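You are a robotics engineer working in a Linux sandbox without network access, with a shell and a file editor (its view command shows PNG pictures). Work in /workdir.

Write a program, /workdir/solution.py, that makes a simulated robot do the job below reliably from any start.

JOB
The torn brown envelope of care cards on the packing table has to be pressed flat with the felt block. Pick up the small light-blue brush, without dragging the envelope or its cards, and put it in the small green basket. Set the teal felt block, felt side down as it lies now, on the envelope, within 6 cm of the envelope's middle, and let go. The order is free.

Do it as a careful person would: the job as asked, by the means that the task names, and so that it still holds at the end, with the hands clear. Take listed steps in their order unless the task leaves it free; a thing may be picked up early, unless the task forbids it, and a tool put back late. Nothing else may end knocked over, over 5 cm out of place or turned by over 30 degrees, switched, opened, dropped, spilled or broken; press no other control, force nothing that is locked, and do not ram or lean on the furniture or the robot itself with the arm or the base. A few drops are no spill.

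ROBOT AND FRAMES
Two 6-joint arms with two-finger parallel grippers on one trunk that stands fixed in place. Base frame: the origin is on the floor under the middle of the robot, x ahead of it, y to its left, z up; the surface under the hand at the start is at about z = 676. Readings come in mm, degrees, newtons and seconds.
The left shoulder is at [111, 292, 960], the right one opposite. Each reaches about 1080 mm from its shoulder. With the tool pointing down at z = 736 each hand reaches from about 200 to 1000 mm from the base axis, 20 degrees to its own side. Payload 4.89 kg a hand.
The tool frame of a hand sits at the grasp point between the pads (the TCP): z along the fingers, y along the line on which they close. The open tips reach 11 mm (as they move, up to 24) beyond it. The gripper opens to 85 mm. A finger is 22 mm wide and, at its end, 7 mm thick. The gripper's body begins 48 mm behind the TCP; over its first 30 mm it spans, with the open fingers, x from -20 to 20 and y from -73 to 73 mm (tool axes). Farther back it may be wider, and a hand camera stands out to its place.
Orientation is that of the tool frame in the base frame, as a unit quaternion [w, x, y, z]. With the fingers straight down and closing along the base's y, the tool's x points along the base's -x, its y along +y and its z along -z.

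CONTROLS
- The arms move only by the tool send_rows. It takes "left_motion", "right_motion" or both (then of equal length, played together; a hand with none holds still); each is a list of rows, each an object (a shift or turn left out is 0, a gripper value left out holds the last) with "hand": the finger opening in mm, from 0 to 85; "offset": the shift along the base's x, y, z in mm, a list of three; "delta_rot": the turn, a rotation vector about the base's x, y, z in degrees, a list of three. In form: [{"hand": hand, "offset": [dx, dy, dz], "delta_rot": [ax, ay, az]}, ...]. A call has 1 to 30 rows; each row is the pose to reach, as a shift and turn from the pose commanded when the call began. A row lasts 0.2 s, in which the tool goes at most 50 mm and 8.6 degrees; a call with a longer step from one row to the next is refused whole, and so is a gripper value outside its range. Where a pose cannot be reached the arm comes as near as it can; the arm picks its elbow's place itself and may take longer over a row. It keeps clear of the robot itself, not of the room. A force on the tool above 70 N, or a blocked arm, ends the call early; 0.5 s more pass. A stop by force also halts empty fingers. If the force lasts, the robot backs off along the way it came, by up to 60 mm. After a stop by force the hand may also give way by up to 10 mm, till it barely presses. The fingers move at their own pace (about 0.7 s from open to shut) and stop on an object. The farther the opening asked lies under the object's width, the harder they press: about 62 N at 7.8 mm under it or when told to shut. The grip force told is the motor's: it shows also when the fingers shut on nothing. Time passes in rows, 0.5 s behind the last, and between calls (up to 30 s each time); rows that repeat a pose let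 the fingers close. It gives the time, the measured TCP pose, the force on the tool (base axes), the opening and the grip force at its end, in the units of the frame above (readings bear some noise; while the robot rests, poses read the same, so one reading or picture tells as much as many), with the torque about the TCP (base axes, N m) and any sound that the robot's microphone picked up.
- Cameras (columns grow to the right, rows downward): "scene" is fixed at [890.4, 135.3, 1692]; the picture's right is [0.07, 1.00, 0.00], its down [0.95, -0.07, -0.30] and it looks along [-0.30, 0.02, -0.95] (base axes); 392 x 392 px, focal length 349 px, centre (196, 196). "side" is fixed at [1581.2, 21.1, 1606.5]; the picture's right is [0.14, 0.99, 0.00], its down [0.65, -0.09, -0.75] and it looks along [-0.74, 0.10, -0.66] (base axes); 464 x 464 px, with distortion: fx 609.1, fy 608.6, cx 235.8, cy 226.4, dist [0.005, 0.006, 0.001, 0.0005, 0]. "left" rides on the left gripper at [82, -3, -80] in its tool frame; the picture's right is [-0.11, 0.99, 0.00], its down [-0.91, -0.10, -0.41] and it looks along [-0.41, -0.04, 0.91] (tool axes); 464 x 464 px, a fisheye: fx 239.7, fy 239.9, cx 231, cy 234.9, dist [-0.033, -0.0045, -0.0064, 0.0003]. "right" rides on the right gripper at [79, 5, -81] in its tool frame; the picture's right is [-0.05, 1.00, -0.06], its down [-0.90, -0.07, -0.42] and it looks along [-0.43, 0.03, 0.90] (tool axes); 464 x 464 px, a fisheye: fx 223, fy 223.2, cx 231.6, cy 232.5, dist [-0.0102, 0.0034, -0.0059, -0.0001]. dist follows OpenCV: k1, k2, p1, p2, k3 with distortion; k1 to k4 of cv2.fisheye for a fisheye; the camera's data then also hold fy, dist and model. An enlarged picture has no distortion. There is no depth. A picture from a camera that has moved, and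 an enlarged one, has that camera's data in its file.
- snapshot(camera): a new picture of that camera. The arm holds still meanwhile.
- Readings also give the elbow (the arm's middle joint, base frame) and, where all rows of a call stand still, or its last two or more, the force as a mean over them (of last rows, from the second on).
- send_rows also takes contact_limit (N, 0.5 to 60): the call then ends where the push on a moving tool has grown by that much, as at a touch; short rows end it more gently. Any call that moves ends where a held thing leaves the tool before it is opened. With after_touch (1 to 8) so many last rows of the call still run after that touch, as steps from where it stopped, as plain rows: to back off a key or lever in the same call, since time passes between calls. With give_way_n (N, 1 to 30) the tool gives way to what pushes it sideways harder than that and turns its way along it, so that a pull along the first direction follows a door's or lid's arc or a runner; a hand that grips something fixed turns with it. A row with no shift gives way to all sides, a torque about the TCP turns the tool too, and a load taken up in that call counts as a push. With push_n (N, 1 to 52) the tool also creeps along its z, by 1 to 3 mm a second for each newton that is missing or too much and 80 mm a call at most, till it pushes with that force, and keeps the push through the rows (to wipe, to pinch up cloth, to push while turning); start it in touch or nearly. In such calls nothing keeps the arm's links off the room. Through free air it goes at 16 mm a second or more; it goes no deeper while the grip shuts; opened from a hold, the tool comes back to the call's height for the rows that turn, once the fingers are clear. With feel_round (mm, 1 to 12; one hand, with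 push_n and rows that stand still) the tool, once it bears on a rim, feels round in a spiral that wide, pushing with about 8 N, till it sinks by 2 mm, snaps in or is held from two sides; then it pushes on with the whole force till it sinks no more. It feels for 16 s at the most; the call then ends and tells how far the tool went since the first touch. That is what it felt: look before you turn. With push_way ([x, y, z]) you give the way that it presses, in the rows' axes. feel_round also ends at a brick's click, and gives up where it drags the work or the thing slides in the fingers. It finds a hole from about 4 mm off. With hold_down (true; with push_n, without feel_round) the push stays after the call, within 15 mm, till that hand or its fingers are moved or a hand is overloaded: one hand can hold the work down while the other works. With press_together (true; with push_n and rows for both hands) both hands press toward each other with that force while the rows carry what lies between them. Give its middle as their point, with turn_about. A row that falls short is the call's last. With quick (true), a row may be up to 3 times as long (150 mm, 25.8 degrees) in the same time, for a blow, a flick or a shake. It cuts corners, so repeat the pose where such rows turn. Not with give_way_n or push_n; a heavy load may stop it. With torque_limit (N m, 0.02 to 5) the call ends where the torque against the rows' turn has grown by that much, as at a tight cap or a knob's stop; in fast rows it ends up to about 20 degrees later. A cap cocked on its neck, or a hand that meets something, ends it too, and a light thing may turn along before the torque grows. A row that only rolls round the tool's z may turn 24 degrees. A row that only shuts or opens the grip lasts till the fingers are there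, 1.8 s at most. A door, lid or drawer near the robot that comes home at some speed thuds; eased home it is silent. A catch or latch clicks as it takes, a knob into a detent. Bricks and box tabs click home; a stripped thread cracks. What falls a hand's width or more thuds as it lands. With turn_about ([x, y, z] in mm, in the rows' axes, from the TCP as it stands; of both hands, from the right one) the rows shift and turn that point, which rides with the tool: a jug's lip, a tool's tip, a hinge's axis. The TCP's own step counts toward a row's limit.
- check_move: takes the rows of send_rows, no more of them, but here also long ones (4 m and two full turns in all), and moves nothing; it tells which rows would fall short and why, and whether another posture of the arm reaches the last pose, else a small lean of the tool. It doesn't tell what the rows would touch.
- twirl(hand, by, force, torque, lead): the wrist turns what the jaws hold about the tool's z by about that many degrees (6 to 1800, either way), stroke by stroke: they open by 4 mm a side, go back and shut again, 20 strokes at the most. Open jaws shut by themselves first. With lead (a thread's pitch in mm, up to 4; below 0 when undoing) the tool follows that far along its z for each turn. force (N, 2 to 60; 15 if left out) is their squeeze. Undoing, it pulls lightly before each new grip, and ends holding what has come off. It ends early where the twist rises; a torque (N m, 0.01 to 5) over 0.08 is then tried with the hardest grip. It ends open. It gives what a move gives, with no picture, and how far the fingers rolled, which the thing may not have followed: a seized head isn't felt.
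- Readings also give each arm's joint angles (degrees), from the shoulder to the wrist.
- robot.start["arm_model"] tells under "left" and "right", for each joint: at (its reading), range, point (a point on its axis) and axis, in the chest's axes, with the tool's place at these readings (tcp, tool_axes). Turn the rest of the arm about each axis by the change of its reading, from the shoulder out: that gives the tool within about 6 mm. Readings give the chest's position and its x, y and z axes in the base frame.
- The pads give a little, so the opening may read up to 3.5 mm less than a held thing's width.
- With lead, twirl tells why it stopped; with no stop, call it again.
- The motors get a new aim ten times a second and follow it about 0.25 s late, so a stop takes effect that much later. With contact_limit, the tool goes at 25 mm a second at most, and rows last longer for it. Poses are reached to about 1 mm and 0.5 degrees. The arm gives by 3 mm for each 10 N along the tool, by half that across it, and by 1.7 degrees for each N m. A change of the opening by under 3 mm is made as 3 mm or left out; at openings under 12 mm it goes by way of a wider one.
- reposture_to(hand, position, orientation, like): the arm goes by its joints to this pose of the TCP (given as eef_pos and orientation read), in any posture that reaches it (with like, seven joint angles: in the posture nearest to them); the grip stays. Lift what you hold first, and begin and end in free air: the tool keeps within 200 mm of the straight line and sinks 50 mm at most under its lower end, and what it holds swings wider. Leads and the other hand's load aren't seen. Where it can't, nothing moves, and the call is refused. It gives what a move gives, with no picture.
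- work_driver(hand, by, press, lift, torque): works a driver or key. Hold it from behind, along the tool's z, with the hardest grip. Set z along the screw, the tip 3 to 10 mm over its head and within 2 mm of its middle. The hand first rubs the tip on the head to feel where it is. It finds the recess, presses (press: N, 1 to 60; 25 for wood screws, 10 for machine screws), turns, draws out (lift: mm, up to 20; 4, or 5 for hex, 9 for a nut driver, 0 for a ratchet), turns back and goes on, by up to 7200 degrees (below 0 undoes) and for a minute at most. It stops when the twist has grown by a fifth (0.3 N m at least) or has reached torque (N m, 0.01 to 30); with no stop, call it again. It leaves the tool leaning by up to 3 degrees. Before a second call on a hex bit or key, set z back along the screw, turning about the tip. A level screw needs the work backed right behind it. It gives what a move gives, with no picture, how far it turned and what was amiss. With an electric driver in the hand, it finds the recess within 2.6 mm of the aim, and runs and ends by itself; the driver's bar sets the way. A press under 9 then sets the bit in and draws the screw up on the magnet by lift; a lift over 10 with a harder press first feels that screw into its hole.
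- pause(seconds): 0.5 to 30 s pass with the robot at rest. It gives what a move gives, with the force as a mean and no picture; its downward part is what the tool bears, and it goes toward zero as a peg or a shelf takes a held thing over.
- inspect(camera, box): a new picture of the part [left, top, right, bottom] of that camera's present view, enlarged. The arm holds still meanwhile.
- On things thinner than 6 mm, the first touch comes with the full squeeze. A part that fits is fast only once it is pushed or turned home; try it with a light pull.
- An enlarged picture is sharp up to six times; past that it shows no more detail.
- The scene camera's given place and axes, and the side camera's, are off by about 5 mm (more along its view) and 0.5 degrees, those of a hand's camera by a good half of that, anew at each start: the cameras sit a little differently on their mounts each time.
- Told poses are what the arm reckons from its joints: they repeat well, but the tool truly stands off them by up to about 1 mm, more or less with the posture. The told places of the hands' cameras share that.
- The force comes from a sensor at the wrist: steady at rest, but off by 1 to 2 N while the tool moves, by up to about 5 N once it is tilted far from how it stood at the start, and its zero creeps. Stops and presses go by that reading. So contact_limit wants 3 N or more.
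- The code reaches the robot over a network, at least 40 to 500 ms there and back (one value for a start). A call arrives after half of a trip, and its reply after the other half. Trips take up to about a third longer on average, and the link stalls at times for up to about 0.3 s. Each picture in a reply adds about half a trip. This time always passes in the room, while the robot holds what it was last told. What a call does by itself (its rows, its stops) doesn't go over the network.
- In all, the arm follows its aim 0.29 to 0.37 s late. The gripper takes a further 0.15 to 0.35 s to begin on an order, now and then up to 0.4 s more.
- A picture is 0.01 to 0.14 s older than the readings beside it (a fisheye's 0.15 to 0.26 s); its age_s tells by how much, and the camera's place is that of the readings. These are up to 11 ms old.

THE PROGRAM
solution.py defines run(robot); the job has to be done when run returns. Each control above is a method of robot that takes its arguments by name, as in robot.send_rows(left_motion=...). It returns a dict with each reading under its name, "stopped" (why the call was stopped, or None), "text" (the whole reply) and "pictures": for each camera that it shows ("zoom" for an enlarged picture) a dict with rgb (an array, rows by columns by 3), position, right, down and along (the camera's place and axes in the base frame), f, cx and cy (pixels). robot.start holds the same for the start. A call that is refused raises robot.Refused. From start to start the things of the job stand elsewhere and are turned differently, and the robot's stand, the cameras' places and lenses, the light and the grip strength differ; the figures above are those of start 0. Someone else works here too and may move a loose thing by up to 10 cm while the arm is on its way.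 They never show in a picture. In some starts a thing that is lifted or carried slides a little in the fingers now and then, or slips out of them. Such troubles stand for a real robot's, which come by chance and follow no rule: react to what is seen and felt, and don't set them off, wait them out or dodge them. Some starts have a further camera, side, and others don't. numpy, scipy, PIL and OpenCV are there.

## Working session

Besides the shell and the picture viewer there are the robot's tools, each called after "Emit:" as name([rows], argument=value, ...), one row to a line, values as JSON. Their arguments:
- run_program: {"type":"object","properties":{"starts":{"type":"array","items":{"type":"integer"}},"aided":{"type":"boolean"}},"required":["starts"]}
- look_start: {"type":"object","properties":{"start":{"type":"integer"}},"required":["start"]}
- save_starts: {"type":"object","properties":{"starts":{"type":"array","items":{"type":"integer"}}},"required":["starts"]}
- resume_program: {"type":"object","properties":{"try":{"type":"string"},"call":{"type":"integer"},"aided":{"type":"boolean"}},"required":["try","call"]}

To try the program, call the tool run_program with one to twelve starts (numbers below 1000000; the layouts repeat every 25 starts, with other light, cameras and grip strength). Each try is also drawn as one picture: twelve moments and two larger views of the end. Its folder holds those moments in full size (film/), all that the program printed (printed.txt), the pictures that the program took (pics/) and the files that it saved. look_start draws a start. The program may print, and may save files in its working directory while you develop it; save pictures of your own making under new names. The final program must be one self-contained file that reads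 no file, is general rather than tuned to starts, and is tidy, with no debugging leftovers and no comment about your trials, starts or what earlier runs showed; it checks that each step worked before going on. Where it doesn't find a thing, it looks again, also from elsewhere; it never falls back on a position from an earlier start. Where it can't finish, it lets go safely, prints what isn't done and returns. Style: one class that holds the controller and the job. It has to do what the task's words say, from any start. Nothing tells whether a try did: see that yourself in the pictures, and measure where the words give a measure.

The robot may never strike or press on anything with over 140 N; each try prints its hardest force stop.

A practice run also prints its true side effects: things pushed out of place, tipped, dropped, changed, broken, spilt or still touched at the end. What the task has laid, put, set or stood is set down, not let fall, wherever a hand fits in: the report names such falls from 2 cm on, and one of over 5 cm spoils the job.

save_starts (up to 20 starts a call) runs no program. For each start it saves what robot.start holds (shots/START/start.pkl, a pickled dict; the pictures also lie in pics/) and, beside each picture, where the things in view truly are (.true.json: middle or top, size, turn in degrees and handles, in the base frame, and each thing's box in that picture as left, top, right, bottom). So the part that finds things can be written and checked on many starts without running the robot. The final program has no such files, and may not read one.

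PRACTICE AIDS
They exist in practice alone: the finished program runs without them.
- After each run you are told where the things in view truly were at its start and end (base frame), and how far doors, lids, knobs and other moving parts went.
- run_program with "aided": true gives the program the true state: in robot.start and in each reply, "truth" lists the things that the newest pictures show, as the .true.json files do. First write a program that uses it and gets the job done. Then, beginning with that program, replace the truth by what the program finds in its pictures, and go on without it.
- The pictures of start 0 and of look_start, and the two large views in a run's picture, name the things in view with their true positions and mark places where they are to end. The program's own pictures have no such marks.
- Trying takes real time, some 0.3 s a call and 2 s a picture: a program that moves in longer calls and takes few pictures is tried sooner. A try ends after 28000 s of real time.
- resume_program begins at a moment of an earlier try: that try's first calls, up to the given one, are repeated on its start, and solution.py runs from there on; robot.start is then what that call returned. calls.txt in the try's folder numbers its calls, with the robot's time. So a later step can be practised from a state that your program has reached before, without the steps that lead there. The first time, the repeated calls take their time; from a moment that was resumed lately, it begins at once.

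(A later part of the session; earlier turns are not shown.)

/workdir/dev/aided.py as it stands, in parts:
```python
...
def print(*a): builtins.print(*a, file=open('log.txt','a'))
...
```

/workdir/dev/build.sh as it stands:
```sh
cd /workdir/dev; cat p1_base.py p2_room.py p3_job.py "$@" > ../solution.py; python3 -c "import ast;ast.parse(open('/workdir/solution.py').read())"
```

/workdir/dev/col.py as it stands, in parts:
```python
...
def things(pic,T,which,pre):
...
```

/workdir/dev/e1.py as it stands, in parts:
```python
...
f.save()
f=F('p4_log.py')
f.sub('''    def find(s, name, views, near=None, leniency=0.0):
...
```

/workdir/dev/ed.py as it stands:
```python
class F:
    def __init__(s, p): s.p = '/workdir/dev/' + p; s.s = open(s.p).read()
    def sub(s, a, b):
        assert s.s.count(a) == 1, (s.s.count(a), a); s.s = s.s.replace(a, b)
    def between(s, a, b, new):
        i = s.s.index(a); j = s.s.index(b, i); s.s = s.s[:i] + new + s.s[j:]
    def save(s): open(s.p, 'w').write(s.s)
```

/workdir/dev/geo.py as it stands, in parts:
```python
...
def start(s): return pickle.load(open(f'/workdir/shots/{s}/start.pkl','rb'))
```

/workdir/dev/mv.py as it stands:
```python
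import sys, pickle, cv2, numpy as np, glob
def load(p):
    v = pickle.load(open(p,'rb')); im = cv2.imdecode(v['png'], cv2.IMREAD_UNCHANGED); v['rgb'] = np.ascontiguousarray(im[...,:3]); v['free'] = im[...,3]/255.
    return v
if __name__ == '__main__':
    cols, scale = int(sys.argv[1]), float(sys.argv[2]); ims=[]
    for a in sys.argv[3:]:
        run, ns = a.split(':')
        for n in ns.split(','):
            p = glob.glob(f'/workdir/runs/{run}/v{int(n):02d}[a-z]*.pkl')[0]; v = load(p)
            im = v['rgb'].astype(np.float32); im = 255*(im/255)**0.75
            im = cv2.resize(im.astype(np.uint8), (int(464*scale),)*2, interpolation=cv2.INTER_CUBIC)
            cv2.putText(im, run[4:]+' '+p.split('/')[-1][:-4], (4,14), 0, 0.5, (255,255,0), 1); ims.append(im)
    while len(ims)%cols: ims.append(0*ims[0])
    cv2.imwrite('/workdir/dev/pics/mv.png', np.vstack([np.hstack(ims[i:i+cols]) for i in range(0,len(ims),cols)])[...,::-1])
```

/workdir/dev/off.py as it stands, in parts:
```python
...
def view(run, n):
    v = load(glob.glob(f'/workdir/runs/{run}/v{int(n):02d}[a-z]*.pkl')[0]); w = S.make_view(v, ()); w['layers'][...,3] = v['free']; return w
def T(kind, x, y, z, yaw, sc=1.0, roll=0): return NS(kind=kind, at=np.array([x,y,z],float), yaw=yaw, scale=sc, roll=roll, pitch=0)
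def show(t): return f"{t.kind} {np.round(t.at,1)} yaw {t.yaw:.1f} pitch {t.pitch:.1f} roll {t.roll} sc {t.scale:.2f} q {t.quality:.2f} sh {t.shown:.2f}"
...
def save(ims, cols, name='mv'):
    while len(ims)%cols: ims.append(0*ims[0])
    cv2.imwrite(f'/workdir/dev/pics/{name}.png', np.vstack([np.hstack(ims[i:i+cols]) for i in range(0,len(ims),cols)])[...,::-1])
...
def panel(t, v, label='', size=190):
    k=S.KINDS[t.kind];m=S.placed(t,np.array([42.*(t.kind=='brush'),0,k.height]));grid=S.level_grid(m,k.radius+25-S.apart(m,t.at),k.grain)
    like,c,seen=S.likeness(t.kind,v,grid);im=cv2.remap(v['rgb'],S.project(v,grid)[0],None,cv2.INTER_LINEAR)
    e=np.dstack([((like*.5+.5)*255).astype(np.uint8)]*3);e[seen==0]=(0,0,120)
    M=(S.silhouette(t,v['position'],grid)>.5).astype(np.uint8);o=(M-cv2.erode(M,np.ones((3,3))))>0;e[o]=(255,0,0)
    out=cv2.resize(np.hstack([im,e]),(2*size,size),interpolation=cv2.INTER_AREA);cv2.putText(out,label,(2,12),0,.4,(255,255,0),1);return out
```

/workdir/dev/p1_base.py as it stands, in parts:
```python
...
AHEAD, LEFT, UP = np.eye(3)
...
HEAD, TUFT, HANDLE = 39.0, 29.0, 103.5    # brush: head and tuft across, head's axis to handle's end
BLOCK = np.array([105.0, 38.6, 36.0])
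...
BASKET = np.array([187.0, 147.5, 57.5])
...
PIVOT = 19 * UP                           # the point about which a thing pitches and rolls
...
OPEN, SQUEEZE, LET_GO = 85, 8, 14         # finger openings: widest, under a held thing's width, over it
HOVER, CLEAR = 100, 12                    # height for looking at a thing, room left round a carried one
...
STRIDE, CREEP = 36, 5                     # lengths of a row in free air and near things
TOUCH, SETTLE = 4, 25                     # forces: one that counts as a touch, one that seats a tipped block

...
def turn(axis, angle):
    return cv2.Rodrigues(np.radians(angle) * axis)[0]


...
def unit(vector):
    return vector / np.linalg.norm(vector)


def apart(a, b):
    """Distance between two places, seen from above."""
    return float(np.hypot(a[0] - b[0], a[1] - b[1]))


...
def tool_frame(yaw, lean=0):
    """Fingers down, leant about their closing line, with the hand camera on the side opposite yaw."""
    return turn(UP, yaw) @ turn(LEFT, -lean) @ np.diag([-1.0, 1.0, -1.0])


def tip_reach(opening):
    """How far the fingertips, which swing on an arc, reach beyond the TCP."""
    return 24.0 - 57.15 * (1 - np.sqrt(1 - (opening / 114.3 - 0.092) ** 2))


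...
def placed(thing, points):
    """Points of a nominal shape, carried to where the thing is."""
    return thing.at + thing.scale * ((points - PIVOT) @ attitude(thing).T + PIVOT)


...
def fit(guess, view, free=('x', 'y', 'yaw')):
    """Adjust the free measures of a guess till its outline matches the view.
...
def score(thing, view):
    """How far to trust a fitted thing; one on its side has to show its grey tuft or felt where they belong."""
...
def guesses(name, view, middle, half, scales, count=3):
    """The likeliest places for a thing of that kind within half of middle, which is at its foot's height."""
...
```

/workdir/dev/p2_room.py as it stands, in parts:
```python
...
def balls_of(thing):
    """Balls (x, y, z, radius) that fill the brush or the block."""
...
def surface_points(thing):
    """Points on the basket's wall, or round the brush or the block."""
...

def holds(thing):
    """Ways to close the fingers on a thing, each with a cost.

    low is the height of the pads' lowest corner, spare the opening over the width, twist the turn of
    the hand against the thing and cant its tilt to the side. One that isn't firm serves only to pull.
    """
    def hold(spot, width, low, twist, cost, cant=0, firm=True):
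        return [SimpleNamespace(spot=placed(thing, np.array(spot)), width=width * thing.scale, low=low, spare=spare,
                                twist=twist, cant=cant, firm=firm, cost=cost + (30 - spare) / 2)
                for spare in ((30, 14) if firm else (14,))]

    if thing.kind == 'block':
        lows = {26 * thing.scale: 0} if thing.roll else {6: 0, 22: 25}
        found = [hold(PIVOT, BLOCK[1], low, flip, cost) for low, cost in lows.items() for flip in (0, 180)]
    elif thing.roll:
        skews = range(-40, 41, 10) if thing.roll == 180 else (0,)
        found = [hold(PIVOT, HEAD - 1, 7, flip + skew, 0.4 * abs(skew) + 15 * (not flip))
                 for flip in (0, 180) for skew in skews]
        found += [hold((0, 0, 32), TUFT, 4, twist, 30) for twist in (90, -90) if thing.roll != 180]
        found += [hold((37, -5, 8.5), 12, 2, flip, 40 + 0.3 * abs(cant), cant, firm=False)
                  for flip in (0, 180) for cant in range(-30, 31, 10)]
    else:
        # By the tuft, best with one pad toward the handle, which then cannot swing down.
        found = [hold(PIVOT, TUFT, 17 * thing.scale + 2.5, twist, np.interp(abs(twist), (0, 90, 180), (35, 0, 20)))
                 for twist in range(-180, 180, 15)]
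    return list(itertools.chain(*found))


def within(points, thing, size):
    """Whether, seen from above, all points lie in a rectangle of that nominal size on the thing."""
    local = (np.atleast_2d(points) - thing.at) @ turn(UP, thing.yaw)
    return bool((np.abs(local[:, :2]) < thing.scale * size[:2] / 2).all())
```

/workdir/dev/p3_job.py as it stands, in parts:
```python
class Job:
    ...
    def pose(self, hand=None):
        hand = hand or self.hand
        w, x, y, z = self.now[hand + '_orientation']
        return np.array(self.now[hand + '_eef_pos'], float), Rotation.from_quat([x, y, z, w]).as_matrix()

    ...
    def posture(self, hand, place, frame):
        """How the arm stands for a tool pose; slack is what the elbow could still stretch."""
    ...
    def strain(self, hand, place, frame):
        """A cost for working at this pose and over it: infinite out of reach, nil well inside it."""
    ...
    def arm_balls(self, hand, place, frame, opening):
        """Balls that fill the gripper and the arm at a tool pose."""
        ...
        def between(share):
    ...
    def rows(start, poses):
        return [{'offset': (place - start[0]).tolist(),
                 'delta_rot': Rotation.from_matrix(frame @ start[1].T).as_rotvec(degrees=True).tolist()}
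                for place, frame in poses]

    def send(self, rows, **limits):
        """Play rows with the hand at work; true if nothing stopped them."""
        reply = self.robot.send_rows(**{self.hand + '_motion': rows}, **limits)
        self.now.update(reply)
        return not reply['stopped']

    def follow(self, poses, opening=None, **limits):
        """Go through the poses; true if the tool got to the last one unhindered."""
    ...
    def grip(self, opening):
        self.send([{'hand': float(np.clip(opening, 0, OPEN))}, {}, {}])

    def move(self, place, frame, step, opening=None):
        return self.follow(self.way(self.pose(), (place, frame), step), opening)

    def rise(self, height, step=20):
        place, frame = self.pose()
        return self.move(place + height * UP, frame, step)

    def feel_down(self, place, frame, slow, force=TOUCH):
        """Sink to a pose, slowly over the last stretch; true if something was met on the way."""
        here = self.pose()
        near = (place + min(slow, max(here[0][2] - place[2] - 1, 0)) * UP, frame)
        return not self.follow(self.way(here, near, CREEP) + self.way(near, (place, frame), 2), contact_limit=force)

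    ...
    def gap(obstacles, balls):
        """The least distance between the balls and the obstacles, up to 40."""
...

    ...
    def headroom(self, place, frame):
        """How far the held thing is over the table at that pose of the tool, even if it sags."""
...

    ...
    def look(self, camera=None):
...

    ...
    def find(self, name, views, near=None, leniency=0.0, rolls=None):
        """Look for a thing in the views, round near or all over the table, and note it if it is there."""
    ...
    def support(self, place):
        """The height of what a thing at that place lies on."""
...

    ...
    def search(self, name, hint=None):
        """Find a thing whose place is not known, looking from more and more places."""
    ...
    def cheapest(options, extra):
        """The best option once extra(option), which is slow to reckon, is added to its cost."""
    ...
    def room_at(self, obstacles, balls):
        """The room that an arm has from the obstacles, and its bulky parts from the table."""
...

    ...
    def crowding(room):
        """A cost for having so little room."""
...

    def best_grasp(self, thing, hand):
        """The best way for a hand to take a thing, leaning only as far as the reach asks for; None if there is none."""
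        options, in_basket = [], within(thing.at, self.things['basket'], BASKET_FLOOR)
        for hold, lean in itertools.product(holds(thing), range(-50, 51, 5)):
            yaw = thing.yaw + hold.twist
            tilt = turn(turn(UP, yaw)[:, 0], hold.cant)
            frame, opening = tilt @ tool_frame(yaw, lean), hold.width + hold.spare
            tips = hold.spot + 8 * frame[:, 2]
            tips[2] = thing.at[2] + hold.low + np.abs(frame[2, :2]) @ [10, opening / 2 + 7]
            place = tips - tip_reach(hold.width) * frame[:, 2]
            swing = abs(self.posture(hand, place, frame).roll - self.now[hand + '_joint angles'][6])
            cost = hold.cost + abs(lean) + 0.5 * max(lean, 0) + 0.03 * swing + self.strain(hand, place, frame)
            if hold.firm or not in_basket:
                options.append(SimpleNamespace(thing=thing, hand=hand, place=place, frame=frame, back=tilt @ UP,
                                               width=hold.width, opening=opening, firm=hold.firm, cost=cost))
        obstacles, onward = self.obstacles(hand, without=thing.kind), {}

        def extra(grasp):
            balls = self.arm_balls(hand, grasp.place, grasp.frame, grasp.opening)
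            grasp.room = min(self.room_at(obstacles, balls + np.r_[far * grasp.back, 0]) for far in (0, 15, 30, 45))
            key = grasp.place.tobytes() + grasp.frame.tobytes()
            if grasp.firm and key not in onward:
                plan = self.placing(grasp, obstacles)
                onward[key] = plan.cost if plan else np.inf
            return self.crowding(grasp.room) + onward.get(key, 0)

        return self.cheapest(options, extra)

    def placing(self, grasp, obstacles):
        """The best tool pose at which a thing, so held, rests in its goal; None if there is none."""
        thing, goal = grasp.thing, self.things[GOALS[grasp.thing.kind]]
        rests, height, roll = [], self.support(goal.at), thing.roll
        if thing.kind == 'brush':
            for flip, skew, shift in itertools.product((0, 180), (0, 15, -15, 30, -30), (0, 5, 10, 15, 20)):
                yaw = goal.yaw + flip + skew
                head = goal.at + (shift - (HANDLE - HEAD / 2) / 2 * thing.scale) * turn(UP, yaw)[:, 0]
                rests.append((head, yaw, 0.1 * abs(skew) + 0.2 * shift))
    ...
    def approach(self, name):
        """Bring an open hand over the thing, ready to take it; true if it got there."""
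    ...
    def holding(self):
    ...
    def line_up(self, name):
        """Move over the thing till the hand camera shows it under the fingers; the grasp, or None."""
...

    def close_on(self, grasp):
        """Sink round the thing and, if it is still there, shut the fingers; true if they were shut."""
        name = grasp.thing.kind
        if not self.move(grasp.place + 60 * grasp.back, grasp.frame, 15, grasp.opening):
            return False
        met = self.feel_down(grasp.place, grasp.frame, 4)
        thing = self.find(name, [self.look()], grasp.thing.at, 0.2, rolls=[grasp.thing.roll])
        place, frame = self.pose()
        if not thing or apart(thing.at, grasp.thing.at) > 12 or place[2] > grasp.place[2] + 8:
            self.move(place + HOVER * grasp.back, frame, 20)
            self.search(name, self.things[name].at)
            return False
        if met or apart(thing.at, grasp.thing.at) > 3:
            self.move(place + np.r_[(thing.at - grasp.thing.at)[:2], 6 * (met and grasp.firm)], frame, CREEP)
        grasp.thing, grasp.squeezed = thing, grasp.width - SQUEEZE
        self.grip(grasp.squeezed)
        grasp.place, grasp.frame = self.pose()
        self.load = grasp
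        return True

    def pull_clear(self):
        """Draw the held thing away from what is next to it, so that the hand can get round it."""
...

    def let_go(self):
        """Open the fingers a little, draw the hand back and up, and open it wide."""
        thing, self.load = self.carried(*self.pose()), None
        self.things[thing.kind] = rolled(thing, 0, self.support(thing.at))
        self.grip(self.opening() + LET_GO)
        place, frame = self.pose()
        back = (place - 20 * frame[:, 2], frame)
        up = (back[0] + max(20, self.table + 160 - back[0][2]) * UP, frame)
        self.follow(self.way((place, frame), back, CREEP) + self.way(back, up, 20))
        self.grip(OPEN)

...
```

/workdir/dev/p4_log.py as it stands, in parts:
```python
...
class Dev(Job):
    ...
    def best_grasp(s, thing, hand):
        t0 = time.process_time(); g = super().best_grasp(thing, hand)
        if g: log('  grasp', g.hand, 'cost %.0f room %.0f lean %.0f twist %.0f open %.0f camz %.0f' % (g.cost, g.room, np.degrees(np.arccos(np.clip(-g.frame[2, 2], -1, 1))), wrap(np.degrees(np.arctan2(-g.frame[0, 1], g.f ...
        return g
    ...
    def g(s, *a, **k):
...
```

```bash
cd /workdir/dev; awk '/SAB drop/{n++} n>=1' ../runs/012_start231/log.txt | cut -c1-150 | sed -n 6,62p
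```

```text
    61.2 left 3 [643.0, -71.6, 922.8] w 84.8 0.1
  find basket ['11left'] near basket [545.6, -130.6, 752.7] yaw 93 roll 0 sc 1.03 q 0.90 sh 1.00
  find brush ['11left'] near brush [648.0, -96.2, 752.7] yaw -82 roll 0 sc 1.05 q 0.67 sh 1.00
> take brush
  grasp left cost 6 room 10 lean 0 twist 90 open 60 camz 86 0.3s 
  grasp right cost 6 room 10 lean 0 twist 90 open 60 camz 84 0.2s 
    66.2 left 9 [647.9, -96.0, 895.8] w 84.8 0.0
  find basket ['12left'] near basket [546.5, -130.8, 752.7] yaw 93 roll 0 sc 1.03 q 0.89 sh 0.95
  find brush ['12left'] near brush [648.9, -96.2, 752.7] yaw -82 roll 0 sc 1.05 q 0.64 sh 1.00
  grasp left cost 6 room 10 lean 0 twist 90 open 60 camz 86 0.3s 
    69.9 left 6 [649.0, -96.3, 856.2] w 60.7 0.1
    73.0 left 15 [649.5, -96.5, 809.5] w 61.1 0.0 stopped in row 13 (left hand): touch
  find brush ['13left'] near None
    76.2 left 9 [649.2, -96.5, 910.0] w 60.7 0.0
> search brush [649.0, -96.0, 753.0]
  find brush ['14scene', '15side'] far brush [652.2, -48.3, 752.7] yaw -82 roll 0 sc 1.06 q 0.66 sh 1.00
< search None
< take False
> take brush
  grasp left cost 6 room 22 lean 0 twist 90 open 61 camz 86 0.3s 
  grasp right cost 6 room 22 lean 0 twist 90 open 61 camz 84 0.2s 
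    82.0 left 9 [652.1, -48.3, 896.0] w 84.8 0.0
  find basket ['16left'] near basket [546.7, -130.3, 752.7] yaw 93 roll 0 sc 1.03 q 0.90 sh 0.82
  find block ['16left'] near None
  find brush ['16left'] near brush [647.0, -45.7, 752.7] yaw -82 roll 0 sc 1.05 q 0.72 sh 1.00
  grasp left cost 6 room 17 lean 0 twist 90 open 60 camz 86 0.2s 
    86.3 left 6 [646.7, -45.6, 856.3] w 60.7 0.0
    90.2 left 15 [647.7, -45.3, 795.7] w 60.7 0.1
  find brush ['17left'] near None
    93.3 left 9 [647.2, -45.2, 896.1] w 60.7 0.0
> search brush [647.0, -46.0, 753.0]
  find brush ['18scene', '19side'] far brush [652.1, -48.6, 752.7] yaw -81 roll 0 sc 1.06 q 0.67 sh 1.00
< search None
< take False
> take brush
  grasp left cost 6 room 22 lean 0 twist 90 open 61 camz 86 0.2s 
  grasp right cost 6 room 22 lean 0 twist 90 open 61 camz 84 0.2s 
    98.0 left 4 [652.1, -48.9, 896.4] w 84.8 0.1
  find basket ['20left'] near basket [546.7, -130.0, 752.7] yaw 93 roll 0 sc 1.03 q 0.89 sh 0.83
  find block ['20left'] near None
  find brush ['20left'] near brush [647.7, -45.3, 752.7] yaw -83 roll 0 sc 1.05 q 0.73 sh 1.00
  grasp left cost 6 room 17 lean 0 twist 90 open 60 camz 86 0.3s 
    102.2 left 6 [648.3, -45.6, 856.6] w 60.7 0.0
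    106.0 left 15 [647.3, -45.6, 795.7] w 60.7 0.1
  find brush ['21left'] near None
    109.2 left 9 [647.0, -45.3, 895.7] w 61.1 0.1
> search brush [648.0, -45.0, 753.0]
  find brush ['22scene', '23side'] far brush [652.0, -48.4, 752.7] yaw -81 roll 0 sc 1.06 q 0.67 sh 1.00
< search None
< take False
> take brush
  grasp left cost 6 room 22 lean 0 twist 90 open 61 camz 86 0.2s 
  grasp right cost 6 room 22 lean 0 twist 90 open 61 camz 84 0.2s 
    114.0 left 4 [652.6, -48.6, 896.5] w 84.8 0.0
  find basket ['24left'] near basket [546.8, -129.9, 752.7] yaw 93 roll 0 sc 1.03 q 0.90 sh 0.81
  find block ['24left'] near None
  find brush ['24left'] near brush [647.4, -45.3, 752.7] yaw -82 roll 0 sc 1.05 q 0.73 sh 1.00
```

```bash
cd /workdir/dev; python3 mv.py 3 1 012_start231:12,14,15,16,17 012_start203:24; grep -A1 NOREACH ../runs/012_start238/log.txt | cut -c1-1200
```

```text
  NOREACH right 40 [20.8, 9.7, 0.0, 112.2, 121.7, 89.9, 117.0] [115, 94, 79, 56, 41, 18, -5, -20, -43, -58, -81, -104, -119, -126, -126, -126] right hand would fall short: row 11, 12, 13, 14, 15, 16 (row 11: joint 6 at its end (1 is at the shoulder); short by 4.0 mm and 104.0 degrees; another posture of the arm reaches the last pose)
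    99.8 right 16 [479.6, -330.0, 1160.1] w 85.1 0.1
```

View /workdir/dev/pics/mv.png

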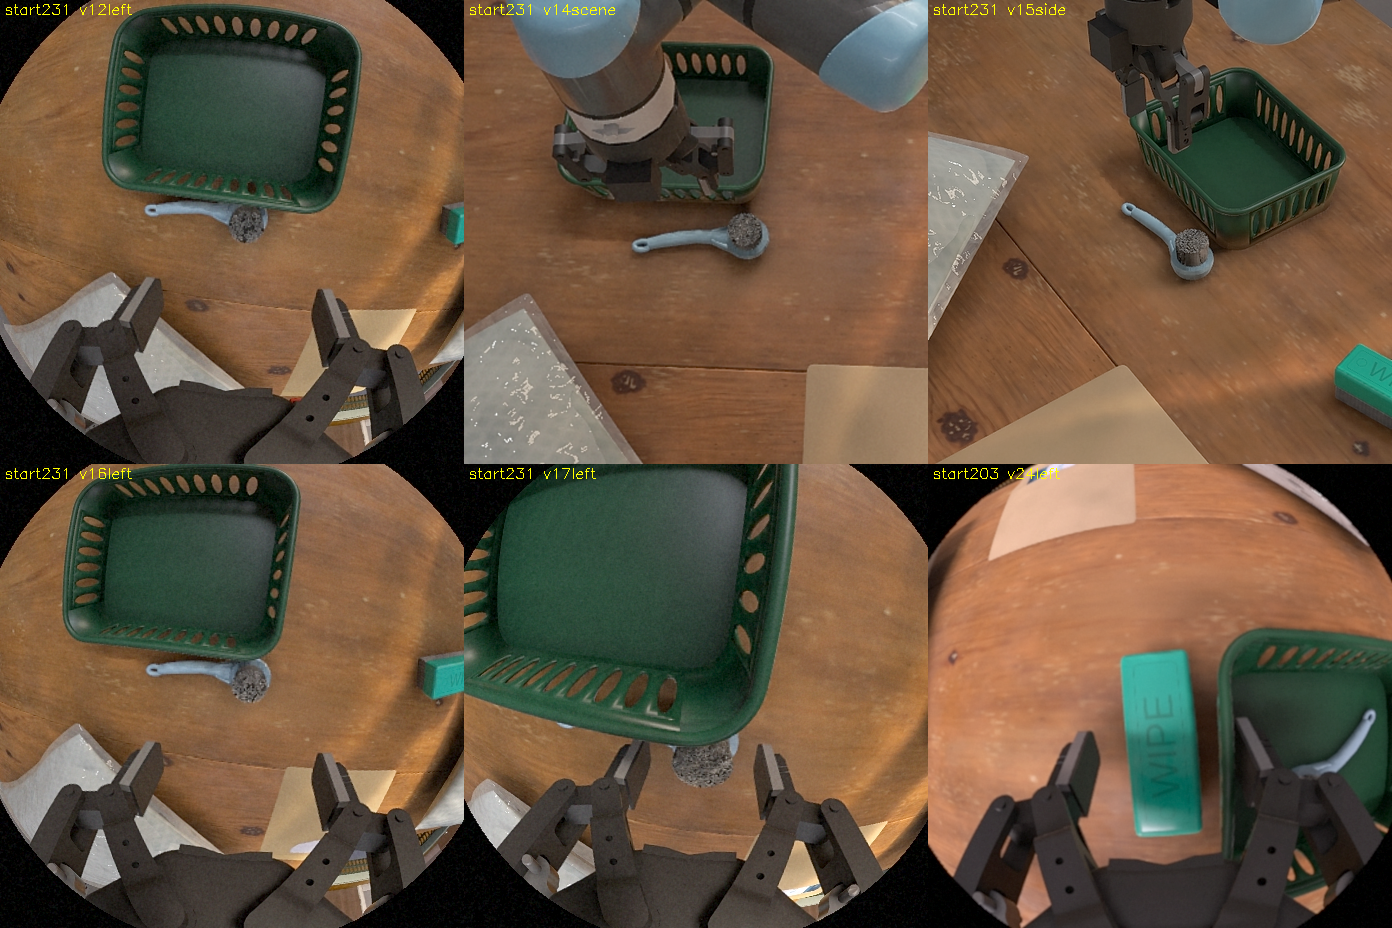

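```bash
cd /workdir/dev; cat > t1.py <<'E'
from off import *
ims=[]
for n in (11,12):
  v=view('012_start231',n)
  print([ (g.at.round().tolist(),g.yaw) for g in S.guesses('brush',v,np.array([648,-70,752.7]),170,[1.05])])
  for y in (-45,-96):
    t=T('brush',647,y,752.7,-82,1.05,0)
    f=S.fit(t,v); print(n,show(f),'score %.2f'%S.score(f,v)); ims.append(panel(f,v,str(n),300))
save(ims,2)
E
python3 t1.py
```

```text
[([646.0, -96.0, 753.0], 279), ([654.0, -214.0, 753.0], 99), ([636.0, -178.0, 753.0], 81)]
11 brush [655.8 -63.1 752.7] yaw -91.9 pitch 0.0 roll 0 sc 1.05 q 0.35 sh 1.00 score 0.35
11 brush [648.  -96.2 752.7] yaw -81.8 pitch 0.0 roll 0 sc 1.05 q 0.67 sh 1.00 score 0.67
[([646.0, -96.0, 753.0], 279), ([656.0, -216.0, 753.0], 99), ([636.0, -178.0, 753.0], 81)]
12 brush [649.  -96.2 752.7] yaw -82.1 pitch 0.0 roll 0 sc 1.05 q 0.63 sh 1.00 score 0.63
12 brush [648.7 -96.2 752.7] yaw -82.0 pitch 0.0 roll 0 sc 1.05 q 0.64 sh 1.00 score 0.64
```

View /workdir/dev/pics/mv.png

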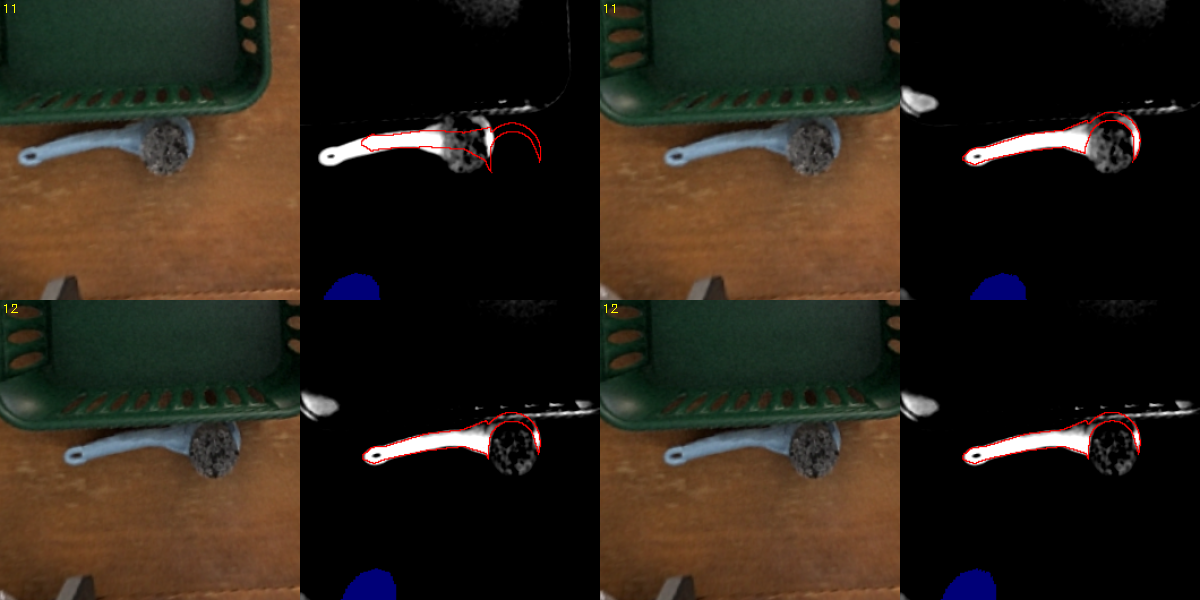

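```bash
cd /workdir/dev; cat > e2.py <<'E'
from ed import F
f=F('p1_base.py')
f.sub("TOUCH, SETTLE = 4, 25                     # forces: one that counts as a touch, one that seats a tipped block",
      "TOUCH, DRAG, SETTLE = 4, 7, 25            # forces: a touch, to draw a thing along, to seat a tipped block")
f.save()
f=F('p2_room.py')
f.between('def holds(thing):','def within(','''def holds(thing):
    """Ways to put the fingers on a thing, each with a cost.

    low is the height of the pads' lowest corner, spare the opening over the width and twist the turn
    of the hand against the thing. With no width, the shut fingers go on top of it to draw it along.
    """
    def hold(spot, width, low, twist, cost):
        return [SimpleNamespace(spot=placed(thing, spot), width=width * thing.scale, low=low * thing.scale,
                                spare=spare, twist=twist, cost=cost + (30 - spare) / 2)
                for spare in ((30, 14) if width else (0,))]

    tops = [(PIVOT, 37)]
    if thing.kind == 'block':
        lows = {26: 0} if thing.roll else {6: 0, 20: 25}
        found = [hold(PIVOT, BLOCK[1], low, flip, cost) for low, cost in lows.items() for flip in (0, 180)]
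    elif not thing.roll:
        # By the tuft, best with one pad toward the handle, which then cannot swing down.
        found = [hold(PIVOT, TUFT, 19.5, twist, np.interp(abs(twist), (0, 90, 180), (35, 0, 20)))
                 for twist in range(-180, 180, 15)]
    elif thing.roll == 180:
        found = [hold(PIVOT, HEAD - 1, 7, flip + skew, 0.4 * abs(skew) + 15 * (not flip))
                 for flip in (0, 180) for skew in range(-40, 41, 10)]
    else:
        found = [hold(PIVOT, HEAD - 1, 7, flip, 15 * (not flip)) for flip in (0, 180)]
        found += [hold(32 * UP, TUFT, 4, twist, 30) for twist in (90, -90)]
        tops = [(12 * UP, 37), (30 * UP, 32)]
    found += [hold(spot, 0, top, twist, 40) for spot, top in tops for twist in range(-180, 180, 45)]
    return list(itertools.chain(*found))


''')
f.save()
f=F('p3_job.py')
f.between('''        return [{'offset': (place''','''    def send(self''','''        """Rows for poses as seen from start; their turns run on past half a turn."""
        rows, last = [], np.zeros(3)
        for place, frame in poses:
            spin = Rotation.from_matrix(frame @ start[1].T).as_rotvec(degrees=True)
            last = spin - 360 * unit(spin) if np.linalg.norm(spin - last) > 180 else spin
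            rows.append({'offset': (place - start[0]).tolist(), 'delta_rot': last.tolist()})
        return rows

''')
f.between('''        options, in_basket = ''','''    def placing(''','''        options, basket = [], self.things['basket']
        for hold, lean in itertools.product(holds(thing), range(-50, 51, 5)):
            frame = tool_frame(thing.yaw + hold.twist, lean)
            # The pads' axis meets the spot 8 mm from the tips, or, on top of a thing, their lower edge does.
            tips = hold.spot + (8 * frame[:, 2] if hold.width else 10 * np.sign(round(frame[2, 0], 2)) * frame[:, 0])
            tips[2] = thing.at[2] + hold.low + 10 * abs(frame[2, 0])
            place = tips - tip_reach(hold.width) * frame[:, 2]
            swing = abs(self.posture(hand, place, frame).roll - self.now[hand + '_joint angles'][6])
            cost = hold.cost + abs(lean) + 0.5 * max(lean, 0) + 0.03 * swing + self.strain(hand, place, frame)
            if hold.width or self.beside_basket(thing):
                options.append(SimpleNamespace(thing=thing, hand=hand, place=place, frame=frame, width=hold.width,
                                               opening=hold.width + hold.spare, cost=cost))
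        obstacles, wall = self.obstacles(hand, without=thing.kind), cKDTree(surface_points(basket))
        onward = {}

        def extra(grasp):
            balls = np.vstack([self.arm_balls(hand, grasp.place, grasp.frame, opening)
                               for opening in np.linspace(grasp.width, grasp.opening, 3)])
            from_wall = min(self.gap(wall, balls + [0, 0, height, 0]) for height in (0, 15, 30, 45))
            if from_wall < 1:
                return np.inf
            eye = grasp.place + grasp.frame @ self.arms[hand].camera
            grasp.blind = self.gap(wall, np.c_[np.linspace(eye, placed(thing, 10 * UP), 24), np.full(24, 5)]) < 0
            grasp.room = min(from_wall, self.room_at(obstacles, balls))
            key = grasp.place.tobytes() + grasp.frame.tobytes()
            if grasp.width and key not in onward:
                plan = self.placing(grasp, obstacles)
                onward[key] = plan.cost if plan else np.inf
            return self.crowding(grasp.room) + 40 * grasp.blind + onward.get(key, 20)

        return self.cheapest(options, extra)

    def beside_basket(self, thing):
        """Whether a thing lies on the bare table next to the basket."""
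        return within(thing.at, self.things['basket'], BASKET + 130) and self.support(thing.at) == self.table

''')
f.between('''    def close_on(self, grasp):''','''    def let_go(self):''','''    def pull_clear(self, grasp):
        """With the shut fingers on its top, draw a thing away from the basket, so that the hand gets round it."""
        obstacles, balls = self.obstacles(self.hand, without=grasp.thing.kind), balls_of(grasp.thing)

        def merit(way):
            rooms = [self.gap(obstacles, balls + np.r_[share * way, 0]) for share in (0.1, 0.3, 0.6, 1)]
            off_table = any(self.support(ball[:3] + way) > self.table for ball in balls)
            return sum(rooms) - 60 * off_table - self.strain(self.hand, grasp.place + way, grasp.frame)

        way = max((60 * turn(UP, heading)[:, 0] for heading in range(0, 360, 20)), key=merit)
        met = self.feel_down(grasp.place - 10 * UP, grasp.frame, 20)
        place, frame = self.pose()
        if met and place[2] < grasp.place[2] + 8:
            self.follow(self.way((place, frame), (place + way, frame), CREEP), push_n=DRAG, push_way=[0, 0, -1])
        self.rise(HOVER)

    def lift(self, grasp):
        """Sink round a thing and, if it is still there, grip and raise it; true if it is in the hand."""
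        met = self.feel_down(grasp.place, grasp.frame, 4)
        thing, (place, frame) = grasp.thing, self.pose()
        if not grasp.blind:
            thing = self.find(thing.kind, [self.look()], thing.at, 0.2, rolls=[thing.roll])
        if not thing or apart(thing.at, grasp.thing.at) > 12 or place[2] > grasp.place[2] + 8:
            self.rise(HOVER)
            return False
        if met or apart(thing.at, grasp.thing.at) > 3:
            self.move(place + np.r_[(thing.at - grasp.thing.at)[:2], 6 * met], frame, CREEP)
        grasp.thing, grasp.squeezed = thing, grasp.width - SQUEEZE
        self.grip(grasp.squeezed)
        grasp.place, grasp.frame = self.pose()
        self.load = grasp
        if self.holding():
            grasp.width = self.opening()
            self.rise(CLEAR - self.headroom(*self.pose()), 10)
        if not self.holding():
            self.let_go()
        return self.load is not None

    def take(self, name):
        """Make one attempt at picking a thing up, looking again at every stage; true if it is in the hand."""
        grasp = self.approach(name) and self.line_up(name)
        if not grasp or not self.move(grasp.place + 60 * UP, grasp.frame, 15, grasp.opening):
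            return False
        if not grasp.width:
            self.pull_clear(grasp)
        elif self.lift(grasp):
            return True
        self.search(name, self.things[name].at)
        return False

''')
f.save()
f=F('p4_log.py'); f.sub("'' if g.firm else 'PULL'","'' if g.width else 'PULL', 'BLIND' * g.blind"); f.save()
E
python3 e2.py; sh build.sh p4_log.py p6_sab.py
```

```text
(no output)
```

Emit:
run_program(starts=[231,238,203,205,215,227])

```text
start 231: the program ran to its end; ended at 273 s after 119 calls; force stops 0; side effects: none; picture: runs/013_start231/film.png
truly, at the start (base frame, mm): small blue brush middle [921.0, 74.0, 772.0], turned 23.0 degrees; small green basket top [544.0, -131.0, 758.0], turned 93.0 degrees; teal felt block middle [584.0, 200.0, 772.0], turned 111.0 degrees; torn brown envelope middle [864.0, 125.0, 755.0]; small green basket middle [544.0, -131.0, 782.0], turned 93.0 degrees; bare quilted pillow middle [659.0, 533.0, 804.0]
truly, at the end (base frame, mm): small blue brush middle [549.0, -143.0, 776.0], turned -57.0 degrees; small green basket top [544.0, -134.0, 758.0], turned 94.0 degrees; teal felt block middle [864.0, 133.0, 776.0], turned 19.0 degrees; torn brown envelope middle [864.0, 125.0, 754.0]; small green basket middle [544.0, -134.0, 782.0], turned 94.0 degrees; bare quilted pillow middle [659.0, 533.0, 804.0]
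truly, parts that move: tape roller turns from 0 (shut) to 360 (open) degrees: 0 at the start, 0 to 0 on the way, 0 at the end; tape drum turns from 0 (shut) to 360 (open) degrees: 0 at the start, 0 to 0 on the way, 0 at the end
Done: the brush in the basket.
Done: the felt block on the envelope.

start 238: the program ran to its end; ended at 318 s after 140 calls; force stops 0; side effects: block was dropped, not set down; block lies mostly off the cloth; teal felt block was let fall 8 cm into its place; picture: runs/013_start238/film.png
truly, at the start (base frame, mm): small blue brush middle [926.0, -96.0, 779.0], turned 13.0 degrees; small green basket top [518.0, -237.0, 765.0], turned 83.0 degrees; teal felt block middle [386.0, 204.0, 779.0], turned -172.0 degrees; torn brown envelope middle [879.0, -35.0, 762.0]; small green basket middle [518.0, -237.0, 790.0], turned 83.0 degrees; bare quilted pillow middle [743.0, 405.0, 812.0]
truly, at the end (base frame, mm): small blue brush middle [516.0, -240.0, 778.0], turned -95.0 degrees; small green basket top [517.0, -239.0, 765.0], turned 84.0 degrees; teal felt block middle [648.0, -219.0, 779.0], turned 56.0 degrees; torn brown envelope middle [879.0, -35.0, 762.0]; small green basket middle [517.0, -239.0, 790.0], turned 84.0 degrees; bare quilted pillow middle [743.0, 405.0, 812.0]
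truly, parts that move: tape roller turns from 0 (shut) to 360 (open) degrees: 0 at the start, 0 to 0 on the way, 0 at the end; tape drum turns from 0 (shut) to 360 (open) degrees: 0 at the start, 0 to 0 on the way, 0 at the end
Trouble with the block: the block is nowhere to be seen
Trouble with the block: the block is out of reach
Done: the brush in the basket.
Not done: the felt block on the envelope.

start 203: the program ran to its end; ended at 478 s after 211 calls; force stops 0; side effects: block was dropped, not set down; block lies mostly off the cloth; teal felt block was let fall 8 cm into its place; picture: runs/013_start203/film.png
truly, at the start (base frame, mm): small blue brush middle [1049.0, 39.0, 695.0], turned 17.0 degrees; small green basket top [694.0, -112.0, 684.0], turned 87.0 degrees; teal felt block middle [594.0, 102.0, 696.0], turned 93.0 degrees; torn brown envelope middle [1003.0, 90.0, 681.0]; bare quilted pillow middle [854.0, 474.0, 725.0]; small green basket middle [694.0, -112.0, 706.0], turned 87.0 degrees
truly, at the end (base frame, mm): small blue brush middle [701.0, 98.0, 694.0], turned -25.0 degrees; small green basket top [694.0, -114.0, 684.0], turned 88.0 degrees; teal felt block middle [729.0, 27.0, 696.0], turned -174.0 degrees; torn brown envelope middle [1003.0, 90.0, 681.0]; lint roller middle [473.0, -562.0, 704.0], turned 70.0 degrees
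truly, parts that move: tape roller turns from 0 (shut) to 360 (open) degrees: -0 at the start, -0 to -0 on the way, -0 at the end; tape drum turns from 0 (shut) to 360 (open) degrees: -0 at the start, -0 to -0 on the way, -0 at the end
Trouble with the block: the block is nowhere to be seen
Trouble with the block: the block is nowhere to be seen
Trouble with the block: the block is nowhere to be seen
Not done: the brush in the basket.
Not done: the felt block on the envelope.

start 205: the program ran to its end; ended at 322 s after 158 calls; force stops 0; side effects: block was dropped, not set down; block lies mostly off the cloth; teal felt block was let fall 6 cm into its place; picture: runs/013_start205/film.png
truly, at the start (base frame, mm): small blue brush middle [968.0, -70.0, 719.0], turned 19.0 degrees; small green basket top [602.0, -237.0, 705.0], turned 89.0 degrees; teal felt block middle [755.0, 73.0, 719.0], turned -44.0 degrees; torn brown envelope middle [919.0, -18.0, 702.0]; small green basket middle [602.0, -237.0, 729.0], turned 89.0 degrees; bare quilted pillow middle [754.0, 378.0, 748.0]
truly, at the end (base frame, mm): small blue brush middle [598.0, -233.0, 723.0], turned 117.0 degrees; small green basket top [602.0, -238.0, 705.0], turned 89.0 degrees; teal felt block middle [610.0, -111.0, 719.0], turned 5.0 degrees; torn brown envelope middle [919.0, -18.0, 702.0]; small green basket middle [602.0, -238.0, 729.0], turned 89.0 degrees; bare quilted pillow middle [754.0, 378.0, 748.0]
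truly, parts that move: tape roller turns from 0 (shut) to 360 (open) degrees: 0 at the start, 0 to 0 on the way, 0 at the end; tape drum turns from 0 (shut) to 360 (open) degrees: 0 at the start, 0 to 0 on the way, 0 at the end
Done: the brush in the basket.
Not done: the felt block on the envelope.

start 215: the program ran to its end; ended at 232 s after 105 calls; force stops 0; side effects: none; picture: runs/013_start215/film.png
truly, at the start (base frame, mm): small blue brush middle [1031.0, -50.0, 776.0], turned 17.0 degrees; small green basket top [631.0, -221.0, 763.0], turned 88.0 degrees; teal felt block middle [536.0, 120.0, 777.0], turned 174.0 degrees; torn brown envelope middle [980.0, 7.0, 759.0]; small green basket middle [631.0, -221.0, 788.0], turned 88.0 degrees; bare quilted pillow middle [810.0, 440.0, 810.0]
truly, at the end (base frame, mm): small blue brush middle [632.0, -265.0, 774.0], turned -137.0 degrees; small green basket top [631.0, -226.0, 763.0], turned 89.0 degrees; teal felt block middle [984.0, 5.0, 781.0], turned -4.0 degrees; torn brown envelope middle [980.0, 7.0, 759.0]; small green basket middle [631.0, -226.0, 788.0], turned 89.0 degrees
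truly, parts that move: tape roller turns from 0 (shut) to 360 (open) degrees: 0 at the start, 0 to 0 on the way, 0 at the end; tape drum turns from 0 (shut) to 360 (open) degrees: 0 at the start, 0 to 0 on the way, 0 at the end
Done: the brush in the basket.
Done: the felt block on the envelope.

start 227: the program ran to its end; ended at 336 s after 150 calls; force stops 0; side effects: brush was dropped, not set down; small blue brush was let fall 9 cm into its place; picture: runs/013_start227/film.png
truly, at the start (base frame, mm): small blue brush middle [954.0, 106.0, 714.0], turned 23.0 degrees; small green basket top [603.0, -85.0, 701.0], turned 93.0 degrees; teal felt block middle [450.0, 72.0, 713.0], turned 0.0 degrees; torn brown envelope middle [902.0, 154.0, 698.0]; small green basket middle [603.0, -85.0, 724.0], turned 93.0 degrees; bare quilted pillow middle [710.0, 533.0, 744.0]
truly, at the end (base frame, mm): small blue brush middle [573.0, 56.0, 709.0], turned -173.0 degrees; small green basket top [603.0, -85.0, 701.0], turned 93.0 degrees; teal felt block middle [905.0, 152.0, 716.0], turned 94.0 degrees; torn brown envelope middle [901.0, 154.0, 697.0]; lint roller middle [467.0, -481.0, 722.0], turned 72.0 degrees
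truly, parts that move: tape roller turns from 0 (shut) to 360 (open) degrees: -0 at the start, -0 to -0 on the way, 0 at the end; tape drum turns from 0 (shut) to 360 (open) degrees: -0 at the start, -0 to -0 on the way, 0 at the end
Not done: the brush in the basket.
Done: the felt block on the envelope.
```

```bash
cd /workdir/dev; python3 sm.py 013; for s in 205 227 238; do echo == $s; grep -m2 -B3 -A8 '> pull_clear' ../runs/013_start$s/log.txt | cut -c1-230; done
```

```text
203  cal0.59 [l c62 r40 L35 T135] *dropbeside SEARCHbrush br100 TAKEFAIL SEARCHbrush TAKEFAIL SEARCHbrush TAKEFAIL SEARCHbrush TAKEFAIL SEARCHbrush TAKEFAIL SEARCHbrush TAKEFAIL SEARCHbrush TAKEFAIL [l c32 r40 L25 T0] *dropbeside SEARCHblock LOOK_OVER LOOK_OVER LOOK_OVER LOOK_OVER LOOK_OVER LOOK_OVER LOOK_OVER SEARCHblock LOOK_OVER LOOK_OVER LOOK_OVER LOOK_OVER LOOK_OVER LOOK_OVER LOOK_OVER SEARCHblock LOOK_OVER LOOK_OVER LOOK_OVER LOOK_OVER LOOK_OVER LOOK_OVER LOOK_OVER SEARCHblock LOOK_OVER LOOK_OVER LOOK_OVER LOOK_OVER LOOK_OVER LOOK_OVER LOOK_OVER qb 0.66
205  cal0.65 [r c29 r27 L10 T-150] *dropbeside SEARCHbrush TAKEFAIL [r c6 r40 L0 T-90] *dropbeside SEARCHbrush TAKEFAIL [r c9 r12 L5 T-90] low0.5 [r c20 r23 L15 T180] *dropbeside PULL_CLEAR SEARCHblock TAKEFAIL PULL_CLEAR SEARCHblock TAKEFAIL PULL_CLEAR SEARCHblock TAKEFAIL PULL_CLEAR SEARCHblock TAKEFAIL PULL_CLEAR SEARCHblock TAKEFAIL PULL_CLEAR SEARCHblock TAKEFAIL PULL_CLEAR SEARCHblock TAKEFAIL qb 0.46
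215  cal0.65 [r c52 r36 L30 T-165] *dropbeside br100 br100 br100 [r c1 r40 L0 T180] *dropbeside [r c11 r13 L0 T75] SLIP LOWFAIL71.0 br-100 [r c44 r40 L35 T-180] *dropbeside PULL_CLEAR SEARCHblock TAKEFAIL [r c46 r28 L35 T0] low8.9 br-100 qb 0.64
227  cal0.78 [l c19 r40 L10 T90] *dropbeside br100 br100 SEARCHbrush br100 TAKEFAIL br100 br100 SEARCHbrush br100 TAKEFAIL br100 SEARCHbrush br100 TAKEFAIL br100 SEARCHbrush br100 TAKEFAIL br100 SEARCHbrush br100 TAKEFAIL br100 SEARCHbrush br100 TAKEFAIL br100 SEARCHbrush br100 TAKEFAIL br100 [l c0 r40 L0 T0] *dropbeside bl90 [l c8 r14 L0 T0] low0.4 bl90 LOOK_OVER bl90 [l c0 r40 L0 T0] low-0.1 bl90 LOOK_OVER qb 0.68
231  cal0.79 [l c14 r40 L5 T90] *dropbeside br-100 br-100 br-100 [l c17 r7 L0 T-180] *dropbeside [l c6 r10 L0 T-90] low0.4 [l c0 r21 L0 T-180] *dropbeside PULL_CLEAR SEARCHblock TAKEFAIL [l c1 r30 L0 T-180] SLIP [l c1 r23 L0 T180] low3.4 qb 0.33
238  cal0.75 [r c12 r40 L0 T-90] *dropbeside SEARCHbrush TAKEFAIL [r c5 r40 L0 T90] *dropbeside br-100 br-100 br-100 [r c4 r27 L0 T-180] low0.5 SEARCHbrush br-100 [r c11 r40 L10 T-180] *dropbeside SEARCHblock LOOK_OVER LOOK_OVER LOOK_OVER LOOK_OVER LOOK_OVER LOOK_OVER LOOK_OVER SEARCHblock LOOK_OVER LOOK_OVER LOOK_OVER LOOK_OVER LOOK_OVER LOOK_OVER LOOK_OVER TAKEFAIL br-100 qb 0.63
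== 205
  find block ['30right'] near block [608.7, -109.9, 700.7] yaw 4 roll 0 sc 0.98 q 0.89 sh 1.00
  grasp right cost 75 room 16 lean 0 twist 0 open 0 camz 86 0.2s PULL 
    205.7 right 6 [608.7, -109.4, 820.8] w 0.0 64.5
> pull_clear 
    209.9 right 21 [608.5, -110.1, 761.1] w 0.0 64.7 stopped in row 18 (right hand): touch
    213.3 right 13 [619.2, -51.0, 745.5] w 0.0 64.6
    215.8 right 9 [618.7, -51.1, 845.9] w 0.0 64.7
< pull_clear None
> search block [609.0, -110.0, 701.0]
  find block ['31scene', '32side'] far block [597.4, -116.1, 700.7] yaw 5 roll 0 sc 0.98 q 0.88 sh 0.77
< search None
< take False
--
  find block ['33right'] near block [607.8, -110.8, 700.7] yaw 5 roll 0 sc 0.98 q 0.89 sh 1.00
  grasp right cost 75 room 16 lean 0 twist 0 open 0 camz 86 0.2s PULL 
    222.4 right 6 [607.9, -110.7, 821.0] w 0.0 61.0
> pull_clear 
    226.8 right 22 [607.5, -110.7, 760.9] w 0.0 60.5 stopped in row 19 (right hand): touch
    230.2 right 13 [617.6, -51.5, 746.3] w 0.0 61.1
    232.7 right 9 [617.3, -51.3, 846.3] w 0.0 60.9
< pull_clear None
> search block [608.0, -111.0, 701.0]
  find block ['34scene', '35side'] far block [598.1, -117.0, 700.7] yaw 5 roll 0 sc 0.98 q 0.88 sh 0.78
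< search None
< take False
== 227
== 238
```

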